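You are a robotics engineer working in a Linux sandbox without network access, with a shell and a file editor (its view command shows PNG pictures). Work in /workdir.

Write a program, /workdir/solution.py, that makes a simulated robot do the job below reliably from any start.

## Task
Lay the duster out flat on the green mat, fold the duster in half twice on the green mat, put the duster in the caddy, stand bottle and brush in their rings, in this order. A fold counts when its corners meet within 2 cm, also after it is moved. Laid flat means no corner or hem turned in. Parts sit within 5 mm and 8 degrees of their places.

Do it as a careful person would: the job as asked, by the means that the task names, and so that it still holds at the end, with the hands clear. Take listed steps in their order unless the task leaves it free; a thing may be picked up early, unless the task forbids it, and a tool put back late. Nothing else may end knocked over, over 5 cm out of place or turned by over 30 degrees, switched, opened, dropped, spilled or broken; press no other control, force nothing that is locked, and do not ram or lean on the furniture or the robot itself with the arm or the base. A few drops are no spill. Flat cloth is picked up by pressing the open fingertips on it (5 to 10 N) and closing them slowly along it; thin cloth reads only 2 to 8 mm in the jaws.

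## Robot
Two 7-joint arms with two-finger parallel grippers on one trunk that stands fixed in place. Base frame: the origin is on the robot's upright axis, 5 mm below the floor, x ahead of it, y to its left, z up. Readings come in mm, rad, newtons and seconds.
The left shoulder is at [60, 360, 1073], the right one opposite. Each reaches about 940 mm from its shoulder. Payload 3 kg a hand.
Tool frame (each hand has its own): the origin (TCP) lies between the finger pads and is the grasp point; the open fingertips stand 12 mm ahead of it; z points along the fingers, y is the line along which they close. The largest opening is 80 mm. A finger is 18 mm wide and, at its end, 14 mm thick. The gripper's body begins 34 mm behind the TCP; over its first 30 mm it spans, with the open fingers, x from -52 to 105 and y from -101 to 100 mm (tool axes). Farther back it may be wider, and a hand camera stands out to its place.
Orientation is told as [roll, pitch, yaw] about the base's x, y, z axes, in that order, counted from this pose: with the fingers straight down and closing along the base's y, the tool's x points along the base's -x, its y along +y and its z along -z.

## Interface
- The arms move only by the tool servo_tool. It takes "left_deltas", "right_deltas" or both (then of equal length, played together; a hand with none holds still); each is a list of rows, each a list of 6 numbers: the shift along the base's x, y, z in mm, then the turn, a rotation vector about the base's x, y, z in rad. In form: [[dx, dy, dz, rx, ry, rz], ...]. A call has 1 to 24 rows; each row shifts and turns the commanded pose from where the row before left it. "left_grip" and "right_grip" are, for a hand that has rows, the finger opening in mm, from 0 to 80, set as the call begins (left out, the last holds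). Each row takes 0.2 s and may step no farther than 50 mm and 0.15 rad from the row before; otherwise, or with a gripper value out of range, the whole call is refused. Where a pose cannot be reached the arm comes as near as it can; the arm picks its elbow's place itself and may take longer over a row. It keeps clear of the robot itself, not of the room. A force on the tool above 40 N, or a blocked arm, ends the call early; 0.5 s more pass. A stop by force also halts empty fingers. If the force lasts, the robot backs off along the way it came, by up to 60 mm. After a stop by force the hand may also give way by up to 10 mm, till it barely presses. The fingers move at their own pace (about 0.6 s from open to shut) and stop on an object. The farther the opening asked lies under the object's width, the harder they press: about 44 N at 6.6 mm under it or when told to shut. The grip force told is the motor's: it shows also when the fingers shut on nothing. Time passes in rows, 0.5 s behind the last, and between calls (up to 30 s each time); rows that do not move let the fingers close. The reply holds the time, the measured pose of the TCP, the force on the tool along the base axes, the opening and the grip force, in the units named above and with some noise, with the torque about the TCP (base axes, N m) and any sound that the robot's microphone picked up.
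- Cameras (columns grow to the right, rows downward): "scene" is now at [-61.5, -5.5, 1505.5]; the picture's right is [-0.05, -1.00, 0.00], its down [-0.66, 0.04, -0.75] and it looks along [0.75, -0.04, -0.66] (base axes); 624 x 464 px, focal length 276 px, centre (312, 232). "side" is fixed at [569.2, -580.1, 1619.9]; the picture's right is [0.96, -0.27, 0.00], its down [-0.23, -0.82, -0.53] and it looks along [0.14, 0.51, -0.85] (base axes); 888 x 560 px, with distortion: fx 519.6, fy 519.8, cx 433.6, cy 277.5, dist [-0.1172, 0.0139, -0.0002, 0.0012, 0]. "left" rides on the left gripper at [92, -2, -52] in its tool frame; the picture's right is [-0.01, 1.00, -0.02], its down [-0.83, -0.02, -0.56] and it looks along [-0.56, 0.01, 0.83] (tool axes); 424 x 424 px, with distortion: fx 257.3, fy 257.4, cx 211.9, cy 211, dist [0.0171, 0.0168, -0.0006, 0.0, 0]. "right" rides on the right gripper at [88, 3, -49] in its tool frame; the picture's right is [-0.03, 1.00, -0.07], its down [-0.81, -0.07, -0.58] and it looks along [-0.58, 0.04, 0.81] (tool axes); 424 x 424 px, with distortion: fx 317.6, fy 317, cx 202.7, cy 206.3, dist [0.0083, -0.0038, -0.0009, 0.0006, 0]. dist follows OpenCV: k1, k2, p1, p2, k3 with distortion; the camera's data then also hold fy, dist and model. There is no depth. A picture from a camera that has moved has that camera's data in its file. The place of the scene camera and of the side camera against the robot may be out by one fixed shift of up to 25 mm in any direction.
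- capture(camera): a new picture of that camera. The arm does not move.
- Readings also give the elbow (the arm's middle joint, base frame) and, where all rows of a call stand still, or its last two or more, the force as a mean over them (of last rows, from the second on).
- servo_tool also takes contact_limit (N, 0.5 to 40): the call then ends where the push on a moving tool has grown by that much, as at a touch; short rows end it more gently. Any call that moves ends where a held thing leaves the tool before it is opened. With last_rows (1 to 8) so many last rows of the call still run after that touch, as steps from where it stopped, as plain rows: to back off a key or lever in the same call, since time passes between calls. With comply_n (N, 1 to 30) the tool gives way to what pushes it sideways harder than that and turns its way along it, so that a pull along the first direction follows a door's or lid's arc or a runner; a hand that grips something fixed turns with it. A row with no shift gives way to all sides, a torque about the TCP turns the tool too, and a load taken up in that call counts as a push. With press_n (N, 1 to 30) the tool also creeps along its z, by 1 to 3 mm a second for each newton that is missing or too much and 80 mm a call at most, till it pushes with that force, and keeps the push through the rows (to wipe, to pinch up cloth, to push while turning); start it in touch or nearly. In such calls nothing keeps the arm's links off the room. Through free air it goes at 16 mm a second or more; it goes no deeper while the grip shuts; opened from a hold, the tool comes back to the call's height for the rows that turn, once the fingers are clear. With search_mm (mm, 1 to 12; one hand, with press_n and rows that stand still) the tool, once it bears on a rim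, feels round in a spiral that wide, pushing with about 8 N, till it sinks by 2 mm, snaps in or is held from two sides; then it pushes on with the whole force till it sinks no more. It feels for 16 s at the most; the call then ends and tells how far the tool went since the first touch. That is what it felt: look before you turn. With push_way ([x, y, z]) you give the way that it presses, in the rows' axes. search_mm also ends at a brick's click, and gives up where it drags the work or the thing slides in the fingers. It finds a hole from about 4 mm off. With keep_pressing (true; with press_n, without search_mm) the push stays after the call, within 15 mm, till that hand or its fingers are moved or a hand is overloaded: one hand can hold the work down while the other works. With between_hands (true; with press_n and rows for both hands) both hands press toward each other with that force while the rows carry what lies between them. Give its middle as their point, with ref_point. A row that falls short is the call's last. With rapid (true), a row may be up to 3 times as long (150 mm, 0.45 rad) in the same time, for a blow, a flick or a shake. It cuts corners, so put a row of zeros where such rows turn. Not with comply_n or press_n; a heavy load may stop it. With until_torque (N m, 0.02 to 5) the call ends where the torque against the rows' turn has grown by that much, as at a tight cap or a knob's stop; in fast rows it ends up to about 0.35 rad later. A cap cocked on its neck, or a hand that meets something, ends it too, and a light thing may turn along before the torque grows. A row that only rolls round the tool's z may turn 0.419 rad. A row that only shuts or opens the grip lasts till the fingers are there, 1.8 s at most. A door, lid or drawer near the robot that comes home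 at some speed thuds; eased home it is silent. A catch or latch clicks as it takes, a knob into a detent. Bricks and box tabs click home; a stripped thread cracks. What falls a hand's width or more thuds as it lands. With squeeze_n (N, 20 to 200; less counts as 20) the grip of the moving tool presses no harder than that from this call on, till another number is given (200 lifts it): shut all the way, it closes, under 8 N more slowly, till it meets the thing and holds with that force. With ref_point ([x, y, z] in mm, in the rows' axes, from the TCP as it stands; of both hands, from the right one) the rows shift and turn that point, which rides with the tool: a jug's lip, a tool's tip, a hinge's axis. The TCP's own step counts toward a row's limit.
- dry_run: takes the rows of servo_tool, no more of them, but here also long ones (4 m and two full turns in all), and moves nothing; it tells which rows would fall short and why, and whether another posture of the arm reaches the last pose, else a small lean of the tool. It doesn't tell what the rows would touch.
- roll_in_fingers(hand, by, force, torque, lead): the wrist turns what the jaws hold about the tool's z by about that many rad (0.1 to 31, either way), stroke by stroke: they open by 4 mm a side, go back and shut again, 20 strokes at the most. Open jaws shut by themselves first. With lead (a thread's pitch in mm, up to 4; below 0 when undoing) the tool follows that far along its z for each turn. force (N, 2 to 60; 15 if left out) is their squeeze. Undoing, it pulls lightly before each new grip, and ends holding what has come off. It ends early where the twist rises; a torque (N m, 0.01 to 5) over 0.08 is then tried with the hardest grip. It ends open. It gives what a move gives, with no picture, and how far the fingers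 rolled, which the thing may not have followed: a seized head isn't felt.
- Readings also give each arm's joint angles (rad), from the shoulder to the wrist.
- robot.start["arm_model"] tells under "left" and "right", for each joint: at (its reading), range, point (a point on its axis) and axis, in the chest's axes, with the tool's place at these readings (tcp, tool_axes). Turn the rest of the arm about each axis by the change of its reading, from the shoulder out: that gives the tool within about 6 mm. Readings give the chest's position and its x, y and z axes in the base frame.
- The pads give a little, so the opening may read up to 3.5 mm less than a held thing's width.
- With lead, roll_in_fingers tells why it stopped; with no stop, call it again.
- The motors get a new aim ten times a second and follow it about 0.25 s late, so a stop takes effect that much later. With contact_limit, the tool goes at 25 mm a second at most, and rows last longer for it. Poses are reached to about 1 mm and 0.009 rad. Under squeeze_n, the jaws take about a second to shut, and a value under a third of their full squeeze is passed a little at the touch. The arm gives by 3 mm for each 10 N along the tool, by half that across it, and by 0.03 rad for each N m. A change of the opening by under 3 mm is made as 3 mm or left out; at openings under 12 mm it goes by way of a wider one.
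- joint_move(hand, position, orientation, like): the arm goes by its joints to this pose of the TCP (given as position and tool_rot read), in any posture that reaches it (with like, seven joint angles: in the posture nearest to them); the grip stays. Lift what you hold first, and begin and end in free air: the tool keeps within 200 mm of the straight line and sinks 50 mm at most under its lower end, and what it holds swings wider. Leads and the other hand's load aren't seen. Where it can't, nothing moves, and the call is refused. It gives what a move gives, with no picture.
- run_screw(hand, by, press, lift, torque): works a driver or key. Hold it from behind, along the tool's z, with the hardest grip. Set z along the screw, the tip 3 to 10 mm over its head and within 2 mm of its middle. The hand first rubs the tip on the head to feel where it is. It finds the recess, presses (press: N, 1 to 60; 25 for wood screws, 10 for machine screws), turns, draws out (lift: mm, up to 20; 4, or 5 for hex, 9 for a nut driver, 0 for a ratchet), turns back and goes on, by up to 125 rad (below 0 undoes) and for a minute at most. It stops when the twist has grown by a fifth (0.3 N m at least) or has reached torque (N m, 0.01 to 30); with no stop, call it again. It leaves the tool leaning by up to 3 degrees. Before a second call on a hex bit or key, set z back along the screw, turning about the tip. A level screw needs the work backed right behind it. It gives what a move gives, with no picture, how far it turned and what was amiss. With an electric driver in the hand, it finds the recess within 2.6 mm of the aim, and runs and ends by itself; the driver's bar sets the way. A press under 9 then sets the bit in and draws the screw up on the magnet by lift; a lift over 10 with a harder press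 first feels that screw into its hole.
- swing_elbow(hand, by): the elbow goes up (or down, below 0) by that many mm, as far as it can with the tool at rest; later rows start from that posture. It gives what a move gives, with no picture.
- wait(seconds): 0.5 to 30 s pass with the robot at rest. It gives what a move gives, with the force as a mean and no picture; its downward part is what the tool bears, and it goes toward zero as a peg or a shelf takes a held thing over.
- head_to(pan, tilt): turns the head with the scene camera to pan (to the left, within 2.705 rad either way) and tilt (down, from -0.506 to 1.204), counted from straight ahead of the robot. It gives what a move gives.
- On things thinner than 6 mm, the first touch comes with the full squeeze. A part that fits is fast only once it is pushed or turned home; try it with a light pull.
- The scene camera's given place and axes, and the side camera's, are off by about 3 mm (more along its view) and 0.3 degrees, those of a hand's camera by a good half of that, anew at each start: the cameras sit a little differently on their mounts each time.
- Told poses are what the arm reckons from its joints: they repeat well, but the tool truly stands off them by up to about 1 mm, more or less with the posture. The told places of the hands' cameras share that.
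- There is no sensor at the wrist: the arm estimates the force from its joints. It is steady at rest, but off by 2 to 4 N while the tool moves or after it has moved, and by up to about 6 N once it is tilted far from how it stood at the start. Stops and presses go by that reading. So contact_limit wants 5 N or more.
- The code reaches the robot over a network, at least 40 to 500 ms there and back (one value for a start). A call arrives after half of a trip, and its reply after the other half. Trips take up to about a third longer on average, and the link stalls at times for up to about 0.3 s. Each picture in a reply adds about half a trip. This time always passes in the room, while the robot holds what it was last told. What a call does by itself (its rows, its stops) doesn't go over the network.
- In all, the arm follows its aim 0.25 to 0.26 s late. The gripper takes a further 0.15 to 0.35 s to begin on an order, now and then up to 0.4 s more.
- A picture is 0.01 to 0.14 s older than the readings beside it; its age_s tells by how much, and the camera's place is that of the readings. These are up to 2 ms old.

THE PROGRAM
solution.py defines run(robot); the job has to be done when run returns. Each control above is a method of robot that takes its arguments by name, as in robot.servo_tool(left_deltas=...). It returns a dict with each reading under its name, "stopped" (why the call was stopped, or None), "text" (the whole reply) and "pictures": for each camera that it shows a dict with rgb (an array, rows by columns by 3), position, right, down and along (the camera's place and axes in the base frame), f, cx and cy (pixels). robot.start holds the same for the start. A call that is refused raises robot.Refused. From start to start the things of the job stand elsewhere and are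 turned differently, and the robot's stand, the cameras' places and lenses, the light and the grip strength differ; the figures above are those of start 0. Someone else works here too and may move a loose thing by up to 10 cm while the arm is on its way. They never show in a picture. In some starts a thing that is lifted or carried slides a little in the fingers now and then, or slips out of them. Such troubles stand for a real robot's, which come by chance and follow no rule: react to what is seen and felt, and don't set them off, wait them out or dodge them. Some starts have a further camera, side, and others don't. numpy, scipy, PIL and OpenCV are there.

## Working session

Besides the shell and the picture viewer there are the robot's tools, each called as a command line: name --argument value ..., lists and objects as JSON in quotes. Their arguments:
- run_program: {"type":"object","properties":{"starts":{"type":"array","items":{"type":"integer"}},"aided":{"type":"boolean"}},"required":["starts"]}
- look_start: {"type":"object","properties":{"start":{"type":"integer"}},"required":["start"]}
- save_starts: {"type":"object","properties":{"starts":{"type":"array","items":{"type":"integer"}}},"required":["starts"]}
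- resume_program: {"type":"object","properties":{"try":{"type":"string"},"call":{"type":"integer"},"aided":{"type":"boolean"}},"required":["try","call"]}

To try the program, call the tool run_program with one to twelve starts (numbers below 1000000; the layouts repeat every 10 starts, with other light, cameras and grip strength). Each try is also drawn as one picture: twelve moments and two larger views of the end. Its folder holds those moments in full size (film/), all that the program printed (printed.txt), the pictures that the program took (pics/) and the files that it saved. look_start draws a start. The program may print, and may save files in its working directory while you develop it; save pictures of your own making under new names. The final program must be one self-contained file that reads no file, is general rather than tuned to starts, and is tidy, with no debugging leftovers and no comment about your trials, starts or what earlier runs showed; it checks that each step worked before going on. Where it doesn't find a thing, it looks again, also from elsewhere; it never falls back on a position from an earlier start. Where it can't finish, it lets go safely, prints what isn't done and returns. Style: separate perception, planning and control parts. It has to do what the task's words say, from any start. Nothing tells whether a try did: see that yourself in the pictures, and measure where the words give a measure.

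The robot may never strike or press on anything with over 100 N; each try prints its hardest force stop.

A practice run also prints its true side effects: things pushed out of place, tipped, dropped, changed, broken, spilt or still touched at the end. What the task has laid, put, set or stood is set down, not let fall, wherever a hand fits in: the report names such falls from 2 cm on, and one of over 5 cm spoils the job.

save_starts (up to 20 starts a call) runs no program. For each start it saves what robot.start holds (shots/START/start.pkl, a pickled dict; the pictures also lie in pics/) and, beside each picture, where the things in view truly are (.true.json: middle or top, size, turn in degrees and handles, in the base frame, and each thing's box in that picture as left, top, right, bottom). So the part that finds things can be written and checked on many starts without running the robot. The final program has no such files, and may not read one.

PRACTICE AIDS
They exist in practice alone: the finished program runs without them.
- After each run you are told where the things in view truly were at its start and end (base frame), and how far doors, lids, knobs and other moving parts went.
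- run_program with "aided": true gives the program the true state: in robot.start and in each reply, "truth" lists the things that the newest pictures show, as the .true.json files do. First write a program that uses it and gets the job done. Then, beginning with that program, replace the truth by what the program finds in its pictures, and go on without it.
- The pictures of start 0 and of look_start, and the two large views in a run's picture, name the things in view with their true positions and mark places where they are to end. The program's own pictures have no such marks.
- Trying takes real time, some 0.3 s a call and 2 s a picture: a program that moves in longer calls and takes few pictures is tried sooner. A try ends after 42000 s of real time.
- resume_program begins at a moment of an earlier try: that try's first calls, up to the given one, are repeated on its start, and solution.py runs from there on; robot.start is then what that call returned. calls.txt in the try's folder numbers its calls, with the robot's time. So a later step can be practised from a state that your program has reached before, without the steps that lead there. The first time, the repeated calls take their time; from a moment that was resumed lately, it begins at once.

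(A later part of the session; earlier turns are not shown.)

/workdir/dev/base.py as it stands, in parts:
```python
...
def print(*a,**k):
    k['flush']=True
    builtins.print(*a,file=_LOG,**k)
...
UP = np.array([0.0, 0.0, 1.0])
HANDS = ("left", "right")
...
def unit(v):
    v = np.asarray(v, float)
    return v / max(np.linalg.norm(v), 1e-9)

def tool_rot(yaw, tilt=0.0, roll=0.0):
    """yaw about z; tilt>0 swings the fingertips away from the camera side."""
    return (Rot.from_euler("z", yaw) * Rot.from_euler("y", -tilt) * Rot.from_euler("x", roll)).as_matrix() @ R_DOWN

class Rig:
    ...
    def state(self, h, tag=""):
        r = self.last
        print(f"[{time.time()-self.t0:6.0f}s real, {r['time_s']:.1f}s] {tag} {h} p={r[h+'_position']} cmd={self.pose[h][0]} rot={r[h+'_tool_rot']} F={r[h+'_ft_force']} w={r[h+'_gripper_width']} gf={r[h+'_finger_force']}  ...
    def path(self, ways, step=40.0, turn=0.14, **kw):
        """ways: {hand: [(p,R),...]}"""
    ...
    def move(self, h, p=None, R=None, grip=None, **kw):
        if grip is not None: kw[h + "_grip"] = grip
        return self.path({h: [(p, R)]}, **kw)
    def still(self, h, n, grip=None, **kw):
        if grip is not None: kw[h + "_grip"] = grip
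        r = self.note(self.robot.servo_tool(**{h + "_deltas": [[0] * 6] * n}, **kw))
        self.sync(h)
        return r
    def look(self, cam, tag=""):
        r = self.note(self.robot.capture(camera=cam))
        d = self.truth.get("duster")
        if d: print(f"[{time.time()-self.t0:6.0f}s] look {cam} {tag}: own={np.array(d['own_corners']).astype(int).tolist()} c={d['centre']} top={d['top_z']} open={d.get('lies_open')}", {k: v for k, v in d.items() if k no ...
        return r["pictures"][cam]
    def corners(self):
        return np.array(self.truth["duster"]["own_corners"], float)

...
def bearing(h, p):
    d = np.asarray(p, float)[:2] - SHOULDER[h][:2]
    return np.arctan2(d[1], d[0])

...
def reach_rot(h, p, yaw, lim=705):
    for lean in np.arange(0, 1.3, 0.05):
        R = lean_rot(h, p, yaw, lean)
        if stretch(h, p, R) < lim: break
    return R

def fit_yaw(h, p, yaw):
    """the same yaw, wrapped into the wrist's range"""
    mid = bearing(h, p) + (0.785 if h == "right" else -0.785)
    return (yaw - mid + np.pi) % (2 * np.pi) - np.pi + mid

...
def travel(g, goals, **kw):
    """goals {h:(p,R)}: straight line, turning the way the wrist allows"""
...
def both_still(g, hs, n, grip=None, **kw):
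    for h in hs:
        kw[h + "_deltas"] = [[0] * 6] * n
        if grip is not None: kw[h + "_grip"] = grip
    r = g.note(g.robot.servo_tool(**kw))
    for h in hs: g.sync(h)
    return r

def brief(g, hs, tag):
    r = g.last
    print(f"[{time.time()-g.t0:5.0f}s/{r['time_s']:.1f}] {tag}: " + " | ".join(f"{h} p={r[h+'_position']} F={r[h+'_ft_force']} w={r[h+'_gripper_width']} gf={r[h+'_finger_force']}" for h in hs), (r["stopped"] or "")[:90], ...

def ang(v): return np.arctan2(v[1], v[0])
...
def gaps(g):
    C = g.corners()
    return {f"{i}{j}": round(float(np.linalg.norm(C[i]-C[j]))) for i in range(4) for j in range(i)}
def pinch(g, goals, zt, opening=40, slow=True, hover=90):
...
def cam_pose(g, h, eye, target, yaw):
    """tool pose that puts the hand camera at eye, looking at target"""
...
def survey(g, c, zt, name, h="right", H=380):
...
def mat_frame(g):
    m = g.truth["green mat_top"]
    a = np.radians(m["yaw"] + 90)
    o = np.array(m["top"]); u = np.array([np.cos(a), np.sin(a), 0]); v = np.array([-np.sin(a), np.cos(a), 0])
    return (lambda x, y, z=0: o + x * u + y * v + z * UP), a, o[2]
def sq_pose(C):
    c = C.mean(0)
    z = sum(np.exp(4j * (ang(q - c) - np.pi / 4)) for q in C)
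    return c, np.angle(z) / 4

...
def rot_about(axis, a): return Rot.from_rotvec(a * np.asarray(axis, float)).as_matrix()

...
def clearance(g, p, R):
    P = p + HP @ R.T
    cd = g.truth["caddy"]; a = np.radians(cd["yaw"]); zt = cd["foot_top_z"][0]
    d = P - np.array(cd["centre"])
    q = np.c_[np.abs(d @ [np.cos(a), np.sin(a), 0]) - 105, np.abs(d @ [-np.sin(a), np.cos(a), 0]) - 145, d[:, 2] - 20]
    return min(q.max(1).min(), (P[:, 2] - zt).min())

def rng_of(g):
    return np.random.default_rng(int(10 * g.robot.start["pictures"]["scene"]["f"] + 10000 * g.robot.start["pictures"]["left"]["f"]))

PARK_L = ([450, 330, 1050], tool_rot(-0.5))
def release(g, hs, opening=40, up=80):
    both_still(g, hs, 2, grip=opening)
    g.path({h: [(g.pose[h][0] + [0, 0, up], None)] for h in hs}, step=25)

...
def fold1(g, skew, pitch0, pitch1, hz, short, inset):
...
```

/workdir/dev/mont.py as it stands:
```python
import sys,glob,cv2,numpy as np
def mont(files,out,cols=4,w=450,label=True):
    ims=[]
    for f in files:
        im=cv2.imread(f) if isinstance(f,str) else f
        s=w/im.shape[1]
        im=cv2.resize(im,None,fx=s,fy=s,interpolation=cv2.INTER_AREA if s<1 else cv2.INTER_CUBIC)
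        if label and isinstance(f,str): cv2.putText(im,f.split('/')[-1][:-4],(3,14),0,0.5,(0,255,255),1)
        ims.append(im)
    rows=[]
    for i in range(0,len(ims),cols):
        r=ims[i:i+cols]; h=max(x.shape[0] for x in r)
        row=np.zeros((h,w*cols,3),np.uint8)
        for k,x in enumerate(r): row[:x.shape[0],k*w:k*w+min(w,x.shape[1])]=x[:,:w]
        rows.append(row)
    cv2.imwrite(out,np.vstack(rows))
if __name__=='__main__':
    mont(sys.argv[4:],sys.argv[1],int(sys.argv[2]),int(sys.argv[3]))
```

View /workdir/tmp/a.png

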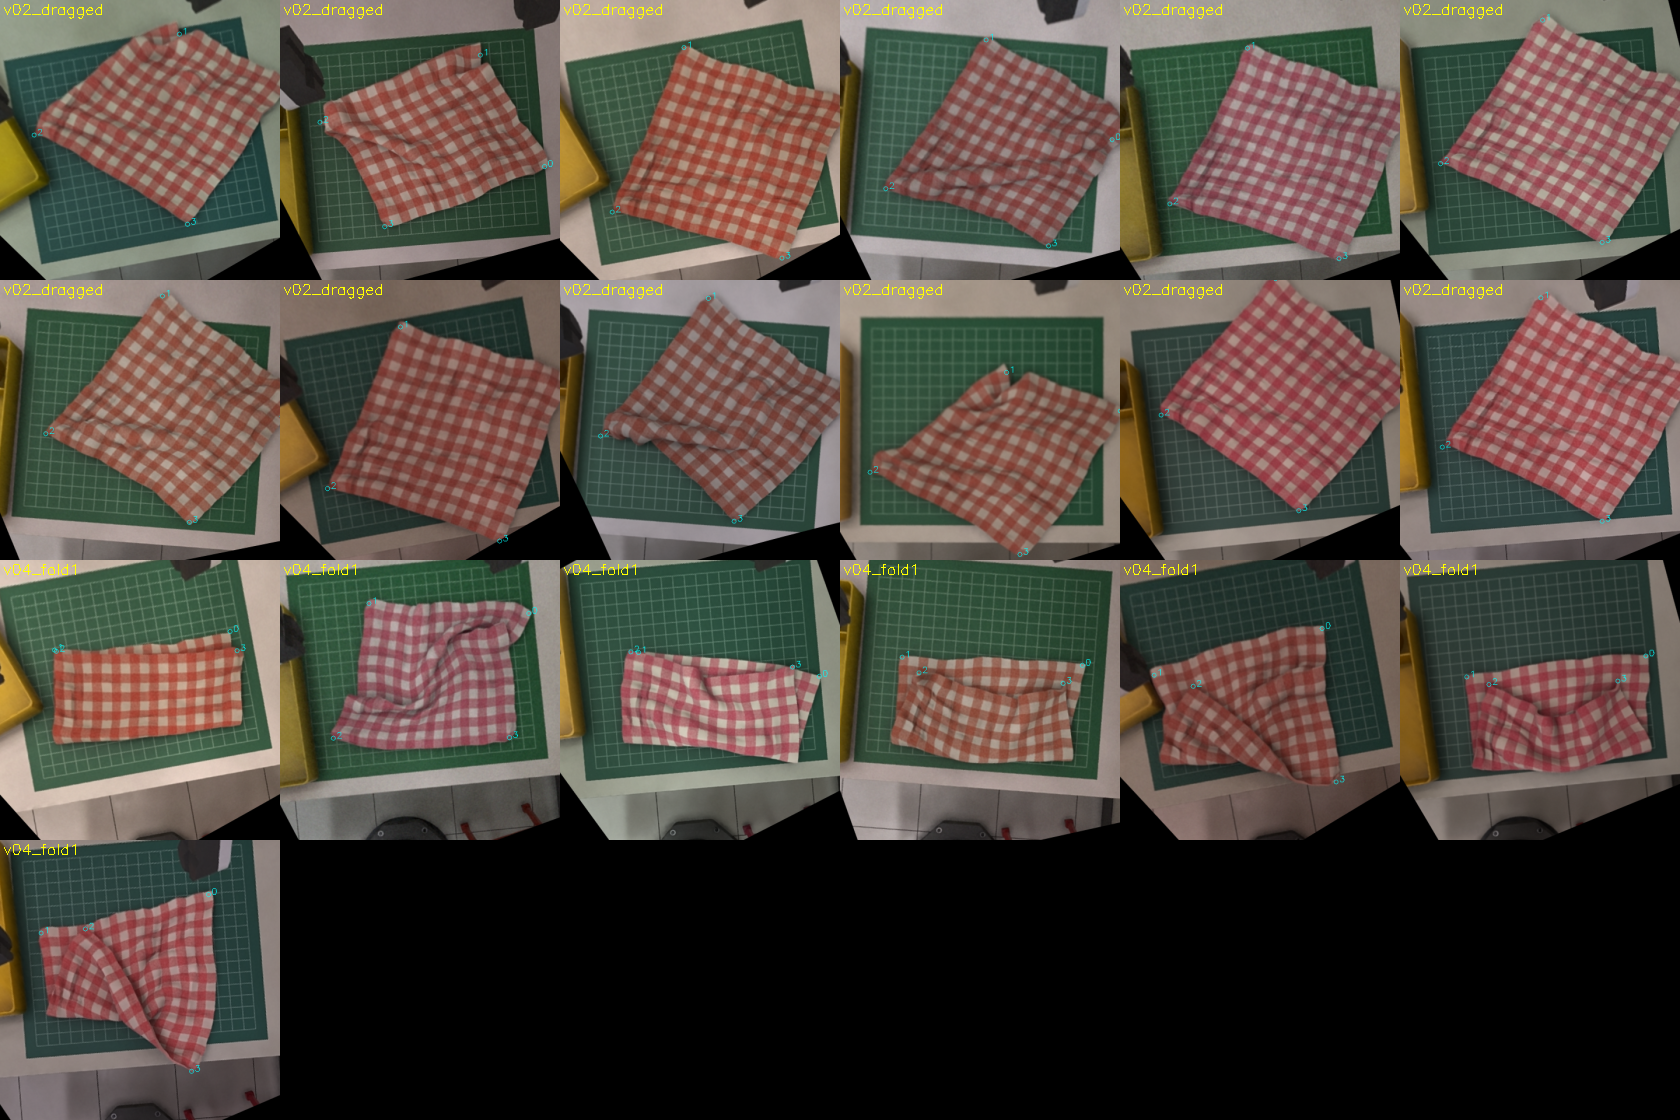

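```bash
cd /workdir/dev && cat >> base.py <<'EOF'

def tip_pose(tip, R):
    """TCP such that the lowest bit of the shut fingertips is at tip"""
    z = R[:, 2]
    drop = 9 * abs(R[2, 0]) + 14 * abs(R[2, 1])
    return np.asarray(tip, float) - 12 * z + drop * UP

def best_yaw(g, h, pts, dyaws, cands=None):
    best = None
    b = bearing(h, pts[0]); s = 1 if h == "right" else -1
    for y in (b + s * np.arange(-1.6, 3.3, 0.2) if cands is None else cands):
        y = fit_yaw(h, pts[0], y)
        if any(not -1.9 < s * (y + d - bearing(h, p)) < 3.5 for p, d in zip(pts, dyaws)): continue
        cl = min(clearance(g, tip_pose(p, R), R) for p, d in zip(pts, dyaws) for R in [reach_rot(h, p + 12 * UP, y + d)])
        sc = min(cl, 14) - 1.5 * abs(y - b)
        if best is None or sc > best[0]: best = (sc, y, cl)
    return best[1], best[2]

def slide2(g, P, c, e, dth, zt, press=5, spread=4):
    ts = np.linspace(0, 1, 6)
    out = unit(P["left"] - P["right"])
    pts = {h: [c + t * e + rot_about(UP, t * dth) @ (P[h] - c + s * t * spread * out) for t in ts] for h, s in (("left", 1), ("right", -1))}
    W = {}
    for h in HANDS:
        for p in pts[h]: p[2] = zt + 4
        y, cl = best_yaw(g, h, pts[h], ts * dth); print("yaw", h, round(y, 2), "clear", round(cl))
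        W[h] = [(tip_pose(p, R), R) for p, t in zip(pts[h], ts) for R in [reach_rot(h, p + 12 * UP, y + t * dth)]]
    travel(g, {"right": (W["right"][0][0] + 70 * UP, W["right"][0][1])}, right_grip=0)
    travel(g, {h: (W[h][0][0] + 70 * UP, W[h][0][1]) for h in HANDS}, left_grip=0)
    g.path({h: [(W[h][0][0] + 10 * UP, None)] for h in HANDS})
    g.path({h: [(W[h][0][0] - 8 * UP, None)] for h in HANDS}, step=4, contact_limit=5)
    both_still(g, HANDS, 2, press_n=press, push_way=[0, 0, -1]); brief(g, HANDS, "pressed")
    g.path({h: [(p + (g.pose[h][0] - W[h][0][0]) * UP, R) for p, R in W[h][1:]] for h in HANDS}, step=12, turn=0.07, press_n=press, push_way=[0, 0, -1]); brief(g, HANDS, "slid")
    g.path({h: [(g.pose[h][0] + 70 * UP, None)] for h in HANDS})

def align(g, tx=-18, ty=-35):
    M, a, zt = mat_frame(g)
    for k in range(3):
        C = g.corners()
        c, th = sq_pose(C)
        dth = (a - th + 0.5) % (np.pi / 2) - 0.5
        e = (M(tx, ty) - c) * [1, 1, 0]
        print("slide err", e[:2], round(dth, 3), g.truth["duster"]["lies_open"])
        if np.linalg.norm(e) < 12 and abs(dth) < 0.05: break
        Rz = rot_about(UP, a - dth)
        slide2(g, {"left": c + Rz @ [-90, 110, 0], "right": c + Rz @ [50, -120, 0]}, c, e * 1.1, dth * 1.1, zt)
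        g.look("scene")
    travel(g, {"left": PARK_L})
    survey(g, M(0, 0), zt, "slid")

def drag_corner(g, i, q, hz=26, step=25):
    M, a, zt = mat_frame(g)
    C = g.corners(); c = np.array(g.truth["duster"]["centre"])
    d = unit((c - C[i]) * [1, 1, 0])
    p = C[i] + 10 * d; p[2] = zt + 4
    q = np.array([q[0], q[1], zt + 4])
    dy = (ang(p - q) - ang(d) + np.pi) % (2 * np.pi) - np.pi
    ts = np.linspace(0, 1, 6)
    pts = [p + t * (q - p) for t in ts]; dys = np.minimum(1, ts * 2.5) * dy
    y, cl = best_yaw(g, "right", pts, dys, [ang(d), ang(d) + np.pi])
    pinch(g, {"right": (p, reach_rot("right", p, y))}, zt)
    g.move("right", [p[0], p[1], zt + hz])
    g.path({"right": [(w + (hz - 4) * UP, reach_rot("right", w, y + e)) for w, e in zip(pts[1:], dys[1:])]}, step=step)
    release(g, ["right"])
EOF
cat > e6.py <<'EOF'
def run(robot):
    g = Rig(robot); rng = rng_of(g)
    M, a, zt = mat_frame(g)
    travel(g, {"left": PARK_L})
    survey(g, np.array(g.truth["duster"]["centre"]), zt, "heap")
    i = int(rng.choice([2, 3, 3])); tx = int(rng.choice([-90, -20]))
    print("DRAG", i, tx)
    drag_corner(g, i, M(tx, 160))
    survey(g, M(0, 0), zt, "dragged")
    if g.truth["duster"]["lies_open"] < 0.85: return
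    align(g)
    skew = float(rng.choice([0, 0.785]))
    p0 = 0.7 if skew == 0 else 0.0
    hz = float(rng.choice([45, 70]))
    fold1(g, skew, p0, -0.35, hz, 40 + (hz - 30) * 0.3, 12)
EOF
cat base.py e6.py > ../solution.py
```

```text
(no output)
```

run_program --starts '[0,1,2,5,6,7,8,9,11,12,17,18]' --aided true

```text
start 0: the program ran to its end; ended at 29 s after 15 calls; force stops 0; side effects: none; picture: runs/007_start0/film.png
truly, at the start (base frame, mm): duster middle [757.0, -393.0, 763.0], its own corners [[747.0, -414.0, 747.0], [868.0, -434.0, 748.0], [732.0, -291.0, 749.0], [609.0, -460.0, 749.0]], 36% lying open; green mat top [772.0, -140.0, 745.0], turned -85.0 degrees; caddy top [666.0, 158.0, 749.0], turned -84.0 degrees; caddy middle [706.0, 162.0, 765.0], turned -84.0 degrees; shelf cleaner bottle middle [794.0, 369.0, 816.0], turned -98.0 degrees; round shelf brush middle [667.0, 312.0, 793.0], turned -75.0 degrees
truly, at the end (base frame, mm): duster middle [751.0, -155.0, 753.0], its own corners [[733.0, -362.0, 748.0], [913.0, -240.0, 748.0], [769.0, 23.0, 750.0], [570.0, -110.0, 750.0]], 77% lying open; green mat top [772.0, -140.0, 745.0], turned -85.0 degrees; caddy top [666.0, 158.0, 749.0], turned -84.0 degrees; caddy middle [706.0, 162.0, 765.0], turned -84.0 degrees; shelf cleaner bottle middle [794.0, 369.0, 816.0], turned -98.0 degrees; round shelf brush middle [667.0, 312.0, 793.0], turned -75.0 degrees

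start 1: the program ran to its end; ended at 88 s after 44 calls; force stops 0; side effects: none; picture: runs/007_start1/film.png
truly, at the start (base frame, mm): duster middle [824.0, -272.0, 763.0], its own corners [[815.0, -294.0, 745.0], [937.0, -311.0, 745.0], [765.0, -173.0, 747.0], [689.0, -323.0, 748.0]], 32% lying open; green mat top [754.0, 8.0, 742.0], turned -80.0 degrees; caddy top [721.0, 304.0, 746.0], turned -60.0 degrees; caddy middle [756.0, 324.0, 762.0], turned -60.0 degrees; shelf cleaner bottle middle [732.0, 487.0, 813.0], turned -61.0 degrees; round shelf brush middle [619.0, 444.0, 790.0], turned -88.0 degrees
truly, at the end (base frame, mm): duster middle [674.0, -31.0, 749.0], its own corners [[790.0, -163.0, 745.0], [704.0, 129.0, 745.0], [714.0, 137.0, 745.0], [774.0, -164.0, 760.0]], 48% lying open; green mat top [754.0, 8.0, 742.0], turned -80.0 degrees; caddy top [718.0, 310.0, 746.0], turned -62.0 degrees; caddy middle [753.0, 329.0, 762.0], turned -62.0 degrees; shelf cleaner bottle middle [732.0, 487.0, 813.0], turned -61.0 degrees; round shelf brush middle [619.0, 444.0, 790.0], turned -88.0 degrees
truly, parts that move: ceiling light switch turns from -7 (shut) to 7 (open) degrees: 7 at the start, 7 to 7 on the way, 7 at the end; shelf light switch turns from -7 (shut) to 7 (open) degrees: 7 at the start, 7 to 7 on the way, 7 at the end

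start 2: the program ran to its end; ended at 29 s after 15 calls; force stops 0; side effects: none; picture: runs/007_start2/film.png
truly, at the start (base frame, mm): duster middle [795.0, -375.0, 764.0], its own corners [[777.0, -391.0, 747.0], [872.0, -480.0, 748.0], [825.0, -267.0, 749.0], [646.0, -338.0, 750.0]], 34% lying open; green mat top [766.0, -156.0, 745.0], turned -94.0 degrees; caddy top [714.0, 167.0, 749.0], turned -95.0 degrees; caddy middle [754.0, 163.0, 765.0], turned -95.0 degrees; shelf cleaner bottle middle [860.0, 314.0, 816.0], turned -81.0 degrees; round shelf brush middle [728.0, 339.0, 793.0], turned -88.0 degrees
truly, at the end (base frame, mm): duster middle [783.0, -207.0, 750.0], its own corners [[677.0, -228.0, 748.0], [832.0, -424.0, 748.0], [920.0, -166.0, 749.0], [757.0, 17.0, 751.0]], 78% lying open; green mat top [766.0, -156.0, 745.0], turned -94.0 degrees; caddy top [714.0, 167.0, 749.0], turned -95.0 degrees; caddy middle [754.0, 163.0, 765.0], turned -95.0 degrees; shelf cleaner bottle middle [860.0, 314.0, 816.0], turned -81.0 degrees; round shelf brush middle [728.0, 339.0, 793.0], turned -88.0 degrees
truly, parts that move: ceiling light switch turns from -7 (shut) to 7 (open) degrees: 7 at the start, 7 to 7 on the way, 7 at the end; shelf light switch turns from -7 (shut) to 7 (open) degrees: 7 at the start, 7 to 7 on the way, 7 at the end

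start 5: the program ran to its end; ended at 24 s after 15 calls; force stops 0; side effects: none; picture: runs/007_start5/film.png
truly, at the start (base frame, mm): duster middle [831.0, -393.0, 756.0], its own corners [[811.0, -406.0, 739.0], [896.0, -488.0, 739.0], [844.0, -273.0, 741.0], [685.0, -360.0, 741.0]], 33% lying open; green mat top [770.0, -208.0, 736.0], turned -89.0 degrees; caddy top [757.0, 81.0, 740.0], turned -79.0 degrees; caddy middle [796.0, 88.0, 756.0], turned -79.0 degrees; shelf cleaner bottle middle [813.0, 277.0, 807.0], turned -110.0 degrees; round shelf brush middle [689.0, 265.0, 784.0], turned -75.0 degrees
truly, at the end (base frame, mm): duster middle [805.0, -248.0, 743.0], its own corners [[856.0, -456.0, 739.0], [946.0, -257.0, 741.0], [743.0, -32.0, 747.0], [617.0, -306.0, 741.0]], 81% lying open; green mat top [770.0, -208.0, 736.0], turned -89.0 degrees; caddy top [757.0, 81.0, 740.0], turned -79.0 degrees; caddy middle [796.0, 88.0, 756.0], turned -79.0 degrees; shelf cleaner bottle middle [813.0, 277.0, 807.0], turned -110.0 degrees; round shelf brush middle [689.0, 265.0, 784.0], turned -75.0 degrees
truly, parts that move: ceiling light switch turns from -7 (shut) to 7 (open) degrees: 7 at the start, 7 to 7 on the way, 7 at the end

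start 6: the program ran to its end; ended at 35 s after 16 calls; force stops 0; side effects: none; picture: runs/007_start6/film.png
truly, at the start (base frame, mm): duster middle [766.0, -407.0, 751.0], its own corners [[746.0, -419.0, 734.0], [843.0, -494.0, 734.0], [769.0, -278.0, 735.0], [604.0, -402.0, 736.0]], 34% lying open; green mat top [775.0, -153.0, 731.0], turned -90.0 degrees; caddy top [710.0, 172.0, 735.0], turned -90.0 degrees; caddy middle [750.0, 172.0, 751.0], turned -90.0 degrees; shelf cleaner bottle middle [845.0, 346.0, 802.0], turned -115.0 degrees; round shelf brush middle [703.0, 339.0, 779.0], turned -67.0 degrees
truly, at the end (base frame, mm): duster middle [717.0, -214.0, 736.0], its own corners [[627.0, -258.0, 734.0], [783.0, -417.0, 734.0], [897.0, -210.0, 736.0], [682.0, 11.0, 740.0]], 75% lying open; green mat top [775.0, -153.0, 731.0], turned -90.0 degrees; caddy top [710.0, 172.0, 735.0], turned -90.0 degrees; caddy middle [750.0, 172.0, 751.0], turned -90.0 degrees; shelf cleaner bottle middle [845.0, 346.0, 802.0], turned -115.0 degrees; round shelf brush middle [703.0, 339.0, 779.0], turned -67.0 degrees
truly, parts that move: ceiling light switch turns from -7 (shut) to 7 (open) degrees: 7 at the start, 7 to 7 on the way, 7 at the end; shelf light switch turns from -7 (shut) to 7 (open) degrees: 7 at the start, 7 to 7 on the way, 7 at the end

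start 7: the program ran to its end; ended at 82 s after 42 calls; force stops 0; side effects: none; picture: runs/007_start7/film.png
truly, at the start (base frame, mm): duster middle [817.0, -388.0, 759.0], its own corners [[807.0, -412.0, 742.0], [927.0, -447.0, 742.0], [790.0, -278.0, 744.0], [664.0, -430.0, 744.0]], 35% lying open; green mat top [762.0, -110.0, 740.0], turned -84.0 degrees; caddy top [655.0, 175.0, 743.0], turned -81.0 degrees; caddy middle [694.0, 181.0, 759.0], turned -81.0 degrees; shelf cleaner bottle middle [783.0, 353.0, 810.0], turned -99.0 degrees; round shelf brush middle [634.0, 378.0, 787.0], turned -112.0 degrees
truly, at the end (base frame, mm): duster middle [671.0, -145.0, 747.0], its own corners [[796.0, -281.0, 742.0], [727.0, 17.0, 743.0], [702.0, 9.0, 761.0], [750.0, -279.0, 751.0]], 54% lying open; green mat top [762.0, -110.0, 740.0], turned -84.0 degrees; caddy top [655.0, 175.0, 743.0], turned -81.0 degrees; caddy middle [694.0, 181.0, 759.0], turned -81.0 degrees; shelf cleaner bottle middle [783.0, 353.0, 810.0], turned -99.0 degrees; round shelf brush middle [634.0, 378.0, 787.0], turned -112.0 degrees

start 8: the program ran to its end; ended at 83 s after 42 calls; force stops 0; side effects: none; picture: runs/007_start8/film.png
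truly, at the start (base frame, mm): duster middle [813.0, -329.0, 762.0], its own corners [[803.0, -354.0, 745.0], [920.0, -368.0, 745.0], [783.0, -219.0, 746.0], [662.0, -387.0, 747.0]], 35% lying open; green mat top [752.0, -72.0, 742.0], turned -85.0 degrees; caddy top [723.0, 235.0, 746.0], turned -83.0 degrees; caddy middle [763.0, 240.0, 762.0], turned -83.0 degrees; shelf cleaner bottle middle [771.0, 434.0, 813.0], turned -61.0 degrees; round shelf brush middle [642.0, 387.0, 790.0], turned -78.0 degrees
truly, at the end (base frame, mm): duster middle [654.0, -108.0, 748.0], its own corners [[772.0, -253.0, 745.0], [719.0, 45.0, 745.0], [692.0, 54.0, 749.0], [732.0, -239.0, 752.0]], 53% lying open; green mat top [752.0, -72.0, 742.0], turned -85.0 degrees; caddy top [723.0, 235.0, 746.0], turned -83.0 degrees; caddy middle [763.0, 240.0, 762.0], turned -83.0 degrees; shelf cleaner bottle middle [771.0, 434.0, 813.0], turned -61.0 degrees; round shelf brush middle [642.0, 387.0, 790.0], turned -78.0 degrees
truly, parts that move: ceiling light switch turns from -7 (shut) to 7 (open) degrees: 7 at the start, 7 to 7 on the way, 7 at the end; shelf light switch turns from -7 (shut) to 7 (open) degrees: 7 at the start, 7 to 7 on the way, 7 at the end

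start 9: the program crashed; ended at 5 s after 4 calls; force stops 0; side effects: none; picture: runs/007_start9/film.png
truly, at the start (base frame, mm): duster middle [689.0, -484.0, 767.0], its own corners [[679.0, -502.0, 752.0], [801.0, -534.0, 752.0], [644.0, -389.0, 752.0], [542.0, -527.0, 754.0]], 34% lying open; green mat top [719.0, -251.0, 749.0], turned -100.0 degrees; caddy top [740.0, 66.0, 753.0], turned -107.0 degrees; caddy middle [778.0, 54.0, 769.0], turned -107.0 degrees; shelf cleaner bottle middle [866.0, 224.0, 820.0], turned -104.0 degrees; round shelf brush middle [769.0, 231.0, 797.0], turned -86.0 degrees
truly, at the end (base frame, mm): duster middle [689.0, -484.0, 767.0], its own corners [[679.0, -502.0, 752.0], [801.0, -534.0, 752.0], [644.0, -389.0, 752.0], [542.0, -527.0, 754.0]], 34% lying open; green mat top [719.0, -251.0, 749.0], turned -100.0 degrees; caddy top [740.0, 66.0, 753.0], turned -107.0 degrees; caddy middle [778.0, 54.0, 769.0], turned -107.0 degrees; shelf cleaner bottle middle [866.0, 224.0, 820.0], turned -104.0 degrees; round shelf brush middle [769.0, 231.0, 797.0], turned -86.0 degrees; ceiling light switch middle [519.0, -830.0, 1152.0], turned to 7.0 degrees (shut -7.0, open 7.0); shelf light switch middle [492.0, -825.0, 1152.0], turned to 7.0 degrees (shut -7.0, open 7.0)
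truly, parts that move: ceiling light switch turns from -7 (shut) to 7 (open) degrees: 7 at the start, 7 to 7 on the way, 7 at the end; shelf light switch turns from -7 (shut) to 7 (open) degrees: 7 at the start, 7 to 7 on the way, 7 at the end
Traceback (most recent call last):
  File "solution.py", line 403, in run
    drag_corner(g, i, M(tx, 160))
    ~~~~~~~~~~~^^^^^^^^^^^^^^^^^^
  File "solution.py", line 391, in drag_corner
    y, cl = best_yaw(g, "right", pts, dys, [ang(d), ang(d) + np.pi])
            ~~~~~~~~^^^^^^^^^^^^^^^^^^^^^^^^^^^^^^^^^^^^^^^^^^^^^^^^
  File "solution.py", line 348, in best_yaw
    return best[1], best[2]
           ~~~~^^^
TypeError: 'NoneType' object is not subscriptable

start 11: the program ran to its end; ended at 76 s after 42 calls; force stops 0; side effects: none; picture: runs/007_start11/film.png
truly, at the start (base frame, mm): duster middle [824.0, -272.0, 763.0], its own corners [[815.0, -294.0, 745.0], [937.0, -311.0, 745.0], [765.0, -173.0, 747.0], [689.0, -323.0, 748.0]], 32% lying open; green mat top [754.0, 8.0, 742.0], turned -80.0 degrees; caddy top [721.0, 304.0, 746.0], turned -60.0 degrees; caddy middle [756.0, 324.0, 762.0], turned -60.0 degrees; shelf cleaner bottle middle [732.0, 487.0, 813.0], turned -61.0 degrees; round shelf brush middle [619.0, 444.0, 790.0], turned -88.0 degrees
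truly, at the end (base frame, mm): duster middle [676.0, -41.0, 749.0], its own corners [[788.0, -179.0, 745.0], [720.0, 115.0, 745.0], [715.0, 122.0, 749.0], [769.0, -174.0, 751.0]], 48% lying open; green mat top [754.0, 8.0, 742.0], turned -80.0 degrees; caddy top [721.0, 304.0, 746.0], turned -60.0 degrees; caddy middle [756.0, 324.0, 762.0], turned -60.0 degrees; shelf cleaner bottle middle [732.0, 487.0, 813.0], turned -61.0 degrees; round shelf brush middle [619.0, 444.0, 790.0], turned -88.0 degrees
truly, parts that move: ceiling light switch turns from -7 (shut) to 7 (open) degrees: 7 at the start, 7 to 7 on the way, 7 at the end; shelf light switch turns from -7 (shut) to 7 (open) degrees: 7 at the start, 7 to 7 on the way, 7 at the end

start 12: the program ran to its end; ended at 28 s after 15 calls; force stops 0; side effects: none; picture: runs/007_start12/film.png
truly, at the start (base frame, mm): duster middle [795.0, -375.0, 764.0], its own corners [[777.0, -391.0, 747.0], [872.0, -480.0, 748.0], [825.0, -267.0, 749.0], [646.0, -338.0, 750.0]], 34% lying open; green mat top [766.0, -156.0, 745.0], turned -94.0 degrees; caddy top [714.0, 167.0, 749.0], turned -95.0 degrees; caddy middle [754.0, 163.0, 765.0], turned -95.0 degrees; shelf cleaner bottle middle [860.0, 314.0, 816.0], turned -81.0 degrees; round shelf brush middle [728.0, 339.0, 793.0], turned -88.0 degrees
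truly, at the end (base frame, mm): duster middle [742.0, -202.0, 749.0], its own corners [[649.0, -233.0, 748.0], [787.0, -414.0, 748.0], [874.0, -146.0, 749.0], [685.0, 20.0, 754.0]], 74% lying open; green mat top [766.0, -156.0, 745.0], turned -94.0 degrees; caddy top [714.0, 167.0, 749.0], turned -95.0 degrees; caddy middle [754.0, 163.0, 765.0], turned -95.0 degrees; shelf cleaner bottle middle [860.0, 314.0, 816.0], turned -81.0 degrees; round shelf brush middle [728.0, 339.0, 793.0], turned -88.0 degrees
truly, parts that move: ceiling light switch turns from -7 (shut) to 7 (open) degrees: 7 at the start, 7 to 7 on the way, 7 at the end; shelf light switch turns from -7 (shut) to 7 (open) degrees: 7 at the start, 7 to 7 on the way, 7 at the end

start 17: the program ran to its end; ended at 94 s after 44 calls; force stops 0; side effects: none; picture: runs/007_start17/film.png
truly, at the start (base frame, mm): duster middle [817.0, -388.0, 759.0], its own corners [[807.0, -412.0, 742.0], [927.0, -447.0, 742.0], [790.0, -278.0, 744.0], [664.0, -430.0, 744.0]], 35% lying open; green mat top [762.0, -110.0, 740.0], turned -84.0 degrees; caddy top [655.0, 175.0, 743.0], turned -81.0 degrees; caddy middle [694.0, 181.0, 759.0], turned -81.0 degrees; shelf cleaner bottle middle [783.0, 353.0, 810.0], turned -99.0 degrees; round shelf brush middle [633.0, 378.0, 787.0], turned -112.0 degrees
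truly, at the end (base frame, mm): duster middle [683.0, -145.0, 746.0], its own corners [[783.0, -286.0, 742.0], [725.0, 14.0, 742.0], [743.0, 14.0, 742.0], [769.0, -293.0, 754.0]], 49% lying open; green mat top [762.0, -110.0, 740.0], turned -84.0 degrees; caddy top [655.0, 175.0, 743.0], turned -81.0 degrees; caddy middle [694.0, 181.0, 759.0], turned -81.0 degrees; shelf cleaner bottle middle [783.0, 353.0, 810.0], turned -99.0 degrees; round shelf brush middle [633.0, 378.0, 787.0], turned -112.0 degrees
truly, parts that move: ceiling light switch turns from -7 (shut) to 7 (open) degrees: 7 at the start, 7 to 7 on the way, 7 at the end; shelf light switch turns from -7 (shut) to 7 (open) degrees: 7 at the start, 7 to 7 on the way, 7 at the end

start 18: the program ran to its end; ended at 87 s after 45 calls; force stops 0; side effects: none; picture: runs/007_start18/film.png
truly, at the start (base frame, mm): duster middle [813.0, -329.0, 762.0], its own corners [[803.0, -354.0, 745.0], [920.0, -368.0, 745.0], [783.0, -219.0, 746.0], [662.0, -387.0, 747.0]], 35% lying open; green mat top [752.0, -72.0, 742.0], turned -85.0 degrees; caddy top [723.0, 235.0, 746.0], turned -83.0 degrees; caddy middle [763.0, 240.0, 762.0], turned -83.0 degrees; shelf cleaner bottle middle [771.0, 434.0, 813.0], turned -61.0 degrees; round shelf brush middle [642.0, 387.0, 790.0], turned -78.0 degrees
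truly, at the end (base frame, mm): duster middle [674.0, -104.0, 749.0], its own corners [[771.0, -253.0, 745.0], [717.0, 51.0, 745.0], [736.0, 58.0, 747.0], [765.0, -250.0, 760.0]], 49% lying open; green mat top [752.0, -72.0, 742.0], turned -85.0 degrees; caddy top [723.0, 235.0, 746.0], turned -83.0 degrees; caddy middle [763.0, 240.0, 762.0], turned -83.0 degrees; shelf cleaner bottle middle [771.0, 434.0, 813.0], turned -61.0 degrees; round shelf brush middle [642.0, 387.0, 790.0], turned -78.0 degrees
truly, parts that move: ceiling light switch turns from -7 (shut) to 7 (open) degrees: 7 at the start, 7 to 7 on the way, 7 at the end; shelf light switch turns from -7 (shut) to 7 (open) degrees: 7 at the start, 7 to 7 on the way, 7 at the end
```

```bash
cd /workdir; for d in runs/007*; do echo $d $(grep DRAG $d/log.txt) $(grep -o "dragged.*" $d/log.txt | grep -o "open=....") $(grep "slide err" $d/log.txt); grep "FOLD1" $d/log.txt; done; python3 dev/mont.py tmp/a.png 6 280 runs/007*/v*dragged.png runs/007*/v*slid.png runs/007*/v*fold1.png
```

```text
runs/007_start0 DRAG 2 -20 open=0.77
runs/007_start1 DRAG 2 -20 open=0.9 slide err [-25.1 16.7] 0.698 0.9 slide err [ 4.9 -0.6] -0.011 0.89
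FOLD1 {'skew': 0.785, 'p0': 0.0, 'p1': -0.35, 'hz': 45.0, 'short': 44.5, 'inset': 12} [[11.0, 6.0, 0.0], [-16.0, 2.0, 15.0]] 0.48
runs/007_start11 DRAG 2 -90 open=0.9 slide err [14.1 18.7] 0.529 0.9 slide err [1.6 5.4] 0.016 0.88
FOLD1 {'skew': 0.0, 'p0': 0.7, 'p1': -0.35, 'hz': 70.0, 'short': 52.0, 'inset': 12} [[-4.0, 8.0, 4.0], [-18.0, 8.0, 6.0]] 0.48
runs/007_start12 DRAG 3 -90 open=0.74
runs/007_start17 DRAG 2 -90 open=0.88 slide err [10.8 10.1] 0.494 0.88 slide err [3.8 5.3] 0.015 0.87
FOLD1 {'skew': 0.785, 'p0': 0.0, 'p1': -0.35, 'hz': 45.0, 'short': 44.5, 'inset': 12} [[18.0, -2.0, 0.0], [-15.0, -6.0, 12.0]] 0.49
runs/007_start18 DRAG 2 -90 open=0.9 slide err [-1.6 16.1] 0.461 0.9 slide err [2.1 3.3] 0.008 0.89
FOLD1 {'skew': 0.785, 'p0': 0.0, 'p1': -0.35, 'hz': 70.0, 'short': 52.0, 'inset': 12} [[19.0, 5.0, 2.0], [-6.0, 3.0, 15.0]] 0.49
runs/007_start2 DRAG 3 -20 open=0.78
runs/007_start5 DRAG 2 -20 open=0.81
runs/007_start6 DRAG 3 -90 open=0.75
runs/007_start7 DRAG 2 -20 open=0.92 slide err [-22.7 11.8] 0.694 0.92 slide err [ 3.5 -1.2] -0.031 0.91
FOLD1 {'skew': 0.0, 'p0': 0.7, 'p1': -0.35, 'hz': 45.0, 'short': 44.5, 'inset': 12} [[-26.0, -5.0, 18.0], [-45.0, 8.0, 9.0]] 0.54
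runs/007_start8 DRAG 2 -20 open=0.89 slide err [-35.1 17.1] 0.622 0.89 slide err [ 6.9 -2.2] -0.02 0.89
FOLD1 {'skew': 0.0, 'p0': 0.7, 'p1': -0.35, 'hz': 70.0, 'short': 52.0, 'inset': 12} [[-26.0, 12.0, 4.0], [-38.0, 18.0, 7.0]] 0.53
runs/007_start9 DRAG 3 -90
```

View /workdir/tmp/a.png

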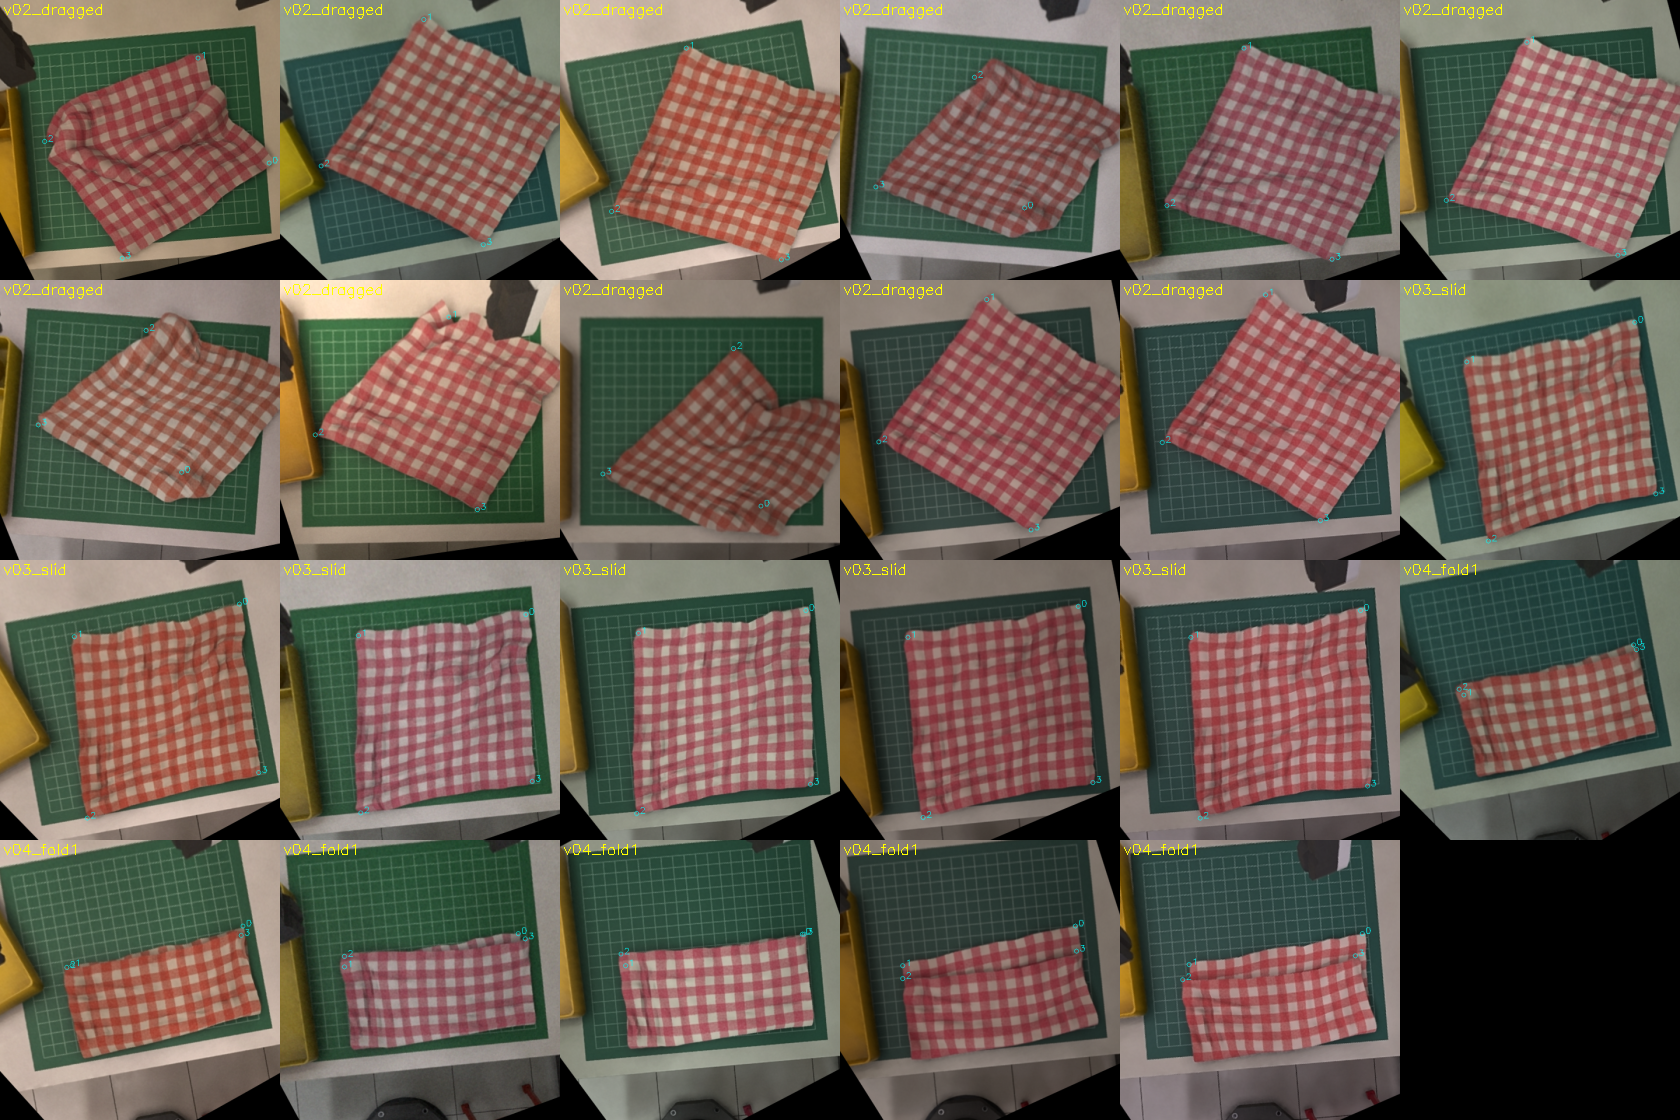

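```bash
cd /workdir; ls dev; for s in 1 17 18 11 7 8; do echo == $s; grep -A9 " back:" runs/007_start$s/log.txt | grep "look scene\|over:\|look right :\|fold1" | cut -c1-190; done; tail -2 runs/007_start18/calls.txt; tail -2 runs/007_start11/calls.txt
```

```text
base.py
e1.py
e2.py
e3.py
e4.py
e5.py
e6.py
mont.py
== 1
[    84s] look scene : own=[[790, -163, 745], [704, 128, 745], [408, 70, 788], [488, -217, 783]] c=[596.0, -46.0, 749.0] top=788.0 open=0.89 {}
[   94s/72.1] over: left p=[664.9, 108.4, 786.6] F=[-0.5, -0.6, 1.0] w=3.9 gf=35.6 | right p=[741.1, -159.6, 787.0] F=[-1.1, 2.1, -0.1] w=1.9 gf=36.0 
[    96s] look right : own=[[790, -163, 745], [704, 128, 745], [654, 115, 790], [732, -171, 785]] c=[670.0, -32.0, 751.0] top=790.0 open=0.47 {}
[   110s] look right fold1: own=[[790, -163, 745], [704, 129, 745], [714, 137, 745], [774, -164, 760]] c=[674.0, -31.0, 749.0] top=762.0 open=0.48 {}
== 17
[    94s] look scene : own=[[783, -286, 742], [725, 14, 742], [429, -22, 787], [481, -317, 780]] c=[604.0, -151.0, 746.0] top=787.0 open=0.89 {}
[  103s/79.4] over: left p=[684.3, -7.9, 784.8] F=[-2.1, -0.6, -1.6] w=4.9 gf=3.6 | right p=[736.7, -284.0, 785.1] F=[0.6, 0.2, 0.9] w=2.1 gf=29.1 
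[   105s] look right : own=[[783, -286, 742], [725, 14, 742], [675, -1, 789], [726, -296, 784]] c=[679.0, -145.0, 748.0] top=789.0 open=0.48 {}
[   116s] look right fold1: own=[[783, -286, 742], [725, 14, 742], [743, 14, 742], [769, -293, 754]] c=[683.0, -145.0, 746.0] top=758.0 open=0.49 {}
== 18
[    76s] look scene : own=[[770, -254, 745], [717, 48, 745], [418, 23, 786], [467, -275, 781]] c=[593.0, -112.0, 749.0] top=786.0 open=0.9 {}
[   85s/69.5] over: left p=[668.1, 34.6, 813.0] F=[-0.3, -1.8, 1.1] w=4.0 gf=30.9 | right p=[716.4, -243.7, 812.7] F=[0.5, 0.2, 1.0] w=2.0 gf=31.4 
[    87s] look right : own=[[770, -254, 745], [717, 48, 745], [658, 43, 814], [705, -255, 810]] c=[669.0, -105.0, 755.0] top=814.0 open=0.48 {}
[    98s] look right fold1: own=[[771, -253, 745], [717, 51, 745], [736, 58, 747], [765, -250, 760]] c=[674.0, -104.0, 749.0] top=763.0 open=0.49 {}
== 11
[    73s] look scene : own=[[786, -179, 745], [720, 114, 745], [417, 63, 782], [493, -206, 780]] c=[600.0, -52.0, 749.0] top=782.0 open=0.89 {}
[   83s/64.8] over: left p=[663.8, 103.0, 810.4] F=[1.9, -1.2, 1.1] w=2.3 gf=35.9 | right p=[736.4, -165.4, 812.7] F=[0.9, 2.8, 0.3] w=3.0 gf=36.1 
[    85s] look right : own=[[788, -179, 745], [720, 114, 745], [658, 102, 803], [733, -166, 805]] c=[671.0, -43.0, 754.0] top=816.0 open=0.48 {}
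[    94s] look right fold1: own=[[788, -179, 745], [720, 115, 745], [715, 122, 749], [769, -174, 751]] c=[676.0, -41.0, 749.0] top=761.0 open=0.48 {}
== 7
[    80s] look scene : own=[[795, -282, 742], [728, 17, 742], [425, -45, 776], [489, -310, 780]] c=[608.0, -153.0, 744.0] top=781.0 open=0.94 {}
[   90s/68.6] over: left p=[689.1, -8.5, 784.8] F=[-0.1, 0.5, 1.0] w=2.0 gf=45.1 | right p=[746.3, -274.0, 783.0] F=[0.4, 2.0, 0.2] w=1.4 gf=44.8 
[    91s] look right : own=[[796, -282, 742], [728, 17, 742], [679, -10, 777], [745, -274, 771]] c=[671.0, -145.0, 747.0] top=777.0 open=0.54 {}
[   100s] look right fold1: own=[[796, -281, 742], [727, 17, 743], [702, 9, 761], [750, -279, 751]] c=[671.0, -145.0, 747.0] top=765.0 open=0.54 {}
== 8
[    77s] look scene : own=[[772, -253, 745], [719, 45, 745], [414, 2, 783], [472, -259, 782]] c=[593.0, -115.0, 747.0] top=783.0 open=0.9 {}
[   87s/70.0] over: left p=[666.9, 28.5, 810.8] F=[0.7, -0.1, 0.9] w=2.5 gf=22.9 | right p=[718.3, -232.2, 811.2] F=[-1.2, 1.9, 0.3] w=2.1 gf=23.1 
[    89s] look right : own=[[772, -253, 745], [719, 45, 745], [662, 28, 804], [717, -233, 799]] c=[653.0, -108.0, 751.0] top=804.0 open=0.53 {}
[    97s] look right fold1: own=[[772, -253, 745], [719, 45, 745], [692, 54, 749], [732, -239, 752]] c=[654.0, -108.0, 748.0] top=763.0 open=0.53 {}
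44 86.4 s servo_tool
45 86.6 s capture
41 76.3 s servo_tool
42 76.4 s capture
```

```bash
cd /workdir/dev && cat > e7.py <<'EOF'
def fold2(g, back=70, pitch1=1.4, hz=75, short=55, opening=36, inset=8):
    M, a, zt = mat_frame(g)
    C = g.corners()
    o = np.argsort(C[:, 1]); A = C[o[2:]].mean(0); B = C[o[:2]].mean(0)
    v = unit((A - B) * [1, 1, 0]); u = np.cross(v, UP); L = np.linalg.norm((A - B)[:2])
    ue = rot_about(UP, -0.14) @ u
    p = A - back * ue - inset * v; p[2] = zt
    y = ang(-v)
    R0 = tool_rot(y)
    pinch(g, {"right": (p, R0)}, zt, opening=opening)
    g.state("right"); g.look("right")
    def go(*pts, step=20):
        g.path({"right": [(p - x * v + z * UP, rot_about(u, t) @ R0) for x, z, t in pts]}, step=step); brief(g, ["right"], "go")
    go((5, 50, 0.15), (40, 110, 0.6)); g.look("right"); g.look("left")
    go((130, 150, min(1.2, pitch1))); g.look("right"); g.look("left")
    go((200, 125, pitch1), (L - short, hz, pitch1)); g.look("right"); g.look("left")
    g.still("right", 2, grip=36); g.look("left")
    g.move("right", g.pose["right"][0] + [0, 0, 60] - 20 * v)
    survey(g, M(-60, 0), zt, "fold2"); print(gaps(g)); g.look("left")

def run(robot):
    g = Rig(robot)
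    g.look("scene")
    M, a, zt = mat_frame(g)
    travel(g, {"left": cam_pose(g, "left", M(-420, 120, 170), M(-100, -70, 50), -0.4)})
    fold2(g)
EOF
cat base.py e7.py > ../solution.py
```

```text
(no output)
```

resume_program --try "007_start18" --call 45 --aided true

```text
start 18: the program ran to its end; ended at 120 s after 25 calls; force stops 0; side effects: none; picture: runs/008_start18/film.png
truly, at the start (base frame, mm): duster middle [813.0, -329.0, 762.0], its own corners [[803.0, -354.0, 745.0], [920.0, -368.0, 745.0], [783.0, -219.0, 746.0], [662.0, -387.0, 747.0]], 35% lying open; green mat top [752.0, -72.0, 742.0], turned -85.0 degrees; caddy top [723.0, 235.0, 746.0], turned -83.0 degrees; caddy middle [763.0, 240.0, 762.0], turned -83.0 degrees; shelf cleaner bottle middle [771.0, 434.0, 813.0], turned -61.0 degrees; round shelf brush middle [642.0, 387.0, 790.0], turned -78.0 degrees
truly, at the end (base frame, mm): duster middle [688.0, -148.0, 753.0], its own corners [[771.0, -253.0, 745.0], [759.0, -2.0, 748.0], [750.0, -232.0, 761.0], [765.0, -249.0, 760.0]], 36% lying open; green mat top [752.0, -72.0, 742.0], turned -85.0 degrees; caddy top [723.0, 235.0, 746.0], turned -83.0 degrees; caddy middle [763.0, 240.0, 762.0], turned -83.0 degrees; shelf cleaner bottle middle [771.0, 434.0, 813.0], turned -61.0 degrees; round shelf brush middle [642.0, 387.0, 790.0], turned -78.0 degrees
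truly, parts that move: ceiling light switch turns from -7 (shut) to 7 (open) degrees: 7 at the start, 7 to 7 on the way, 7 at the end; shelf light switch turns from -7 (shut) to 7 (open) degrees: 7 at the start, 7 to 7 on the way, 7 at the end
```

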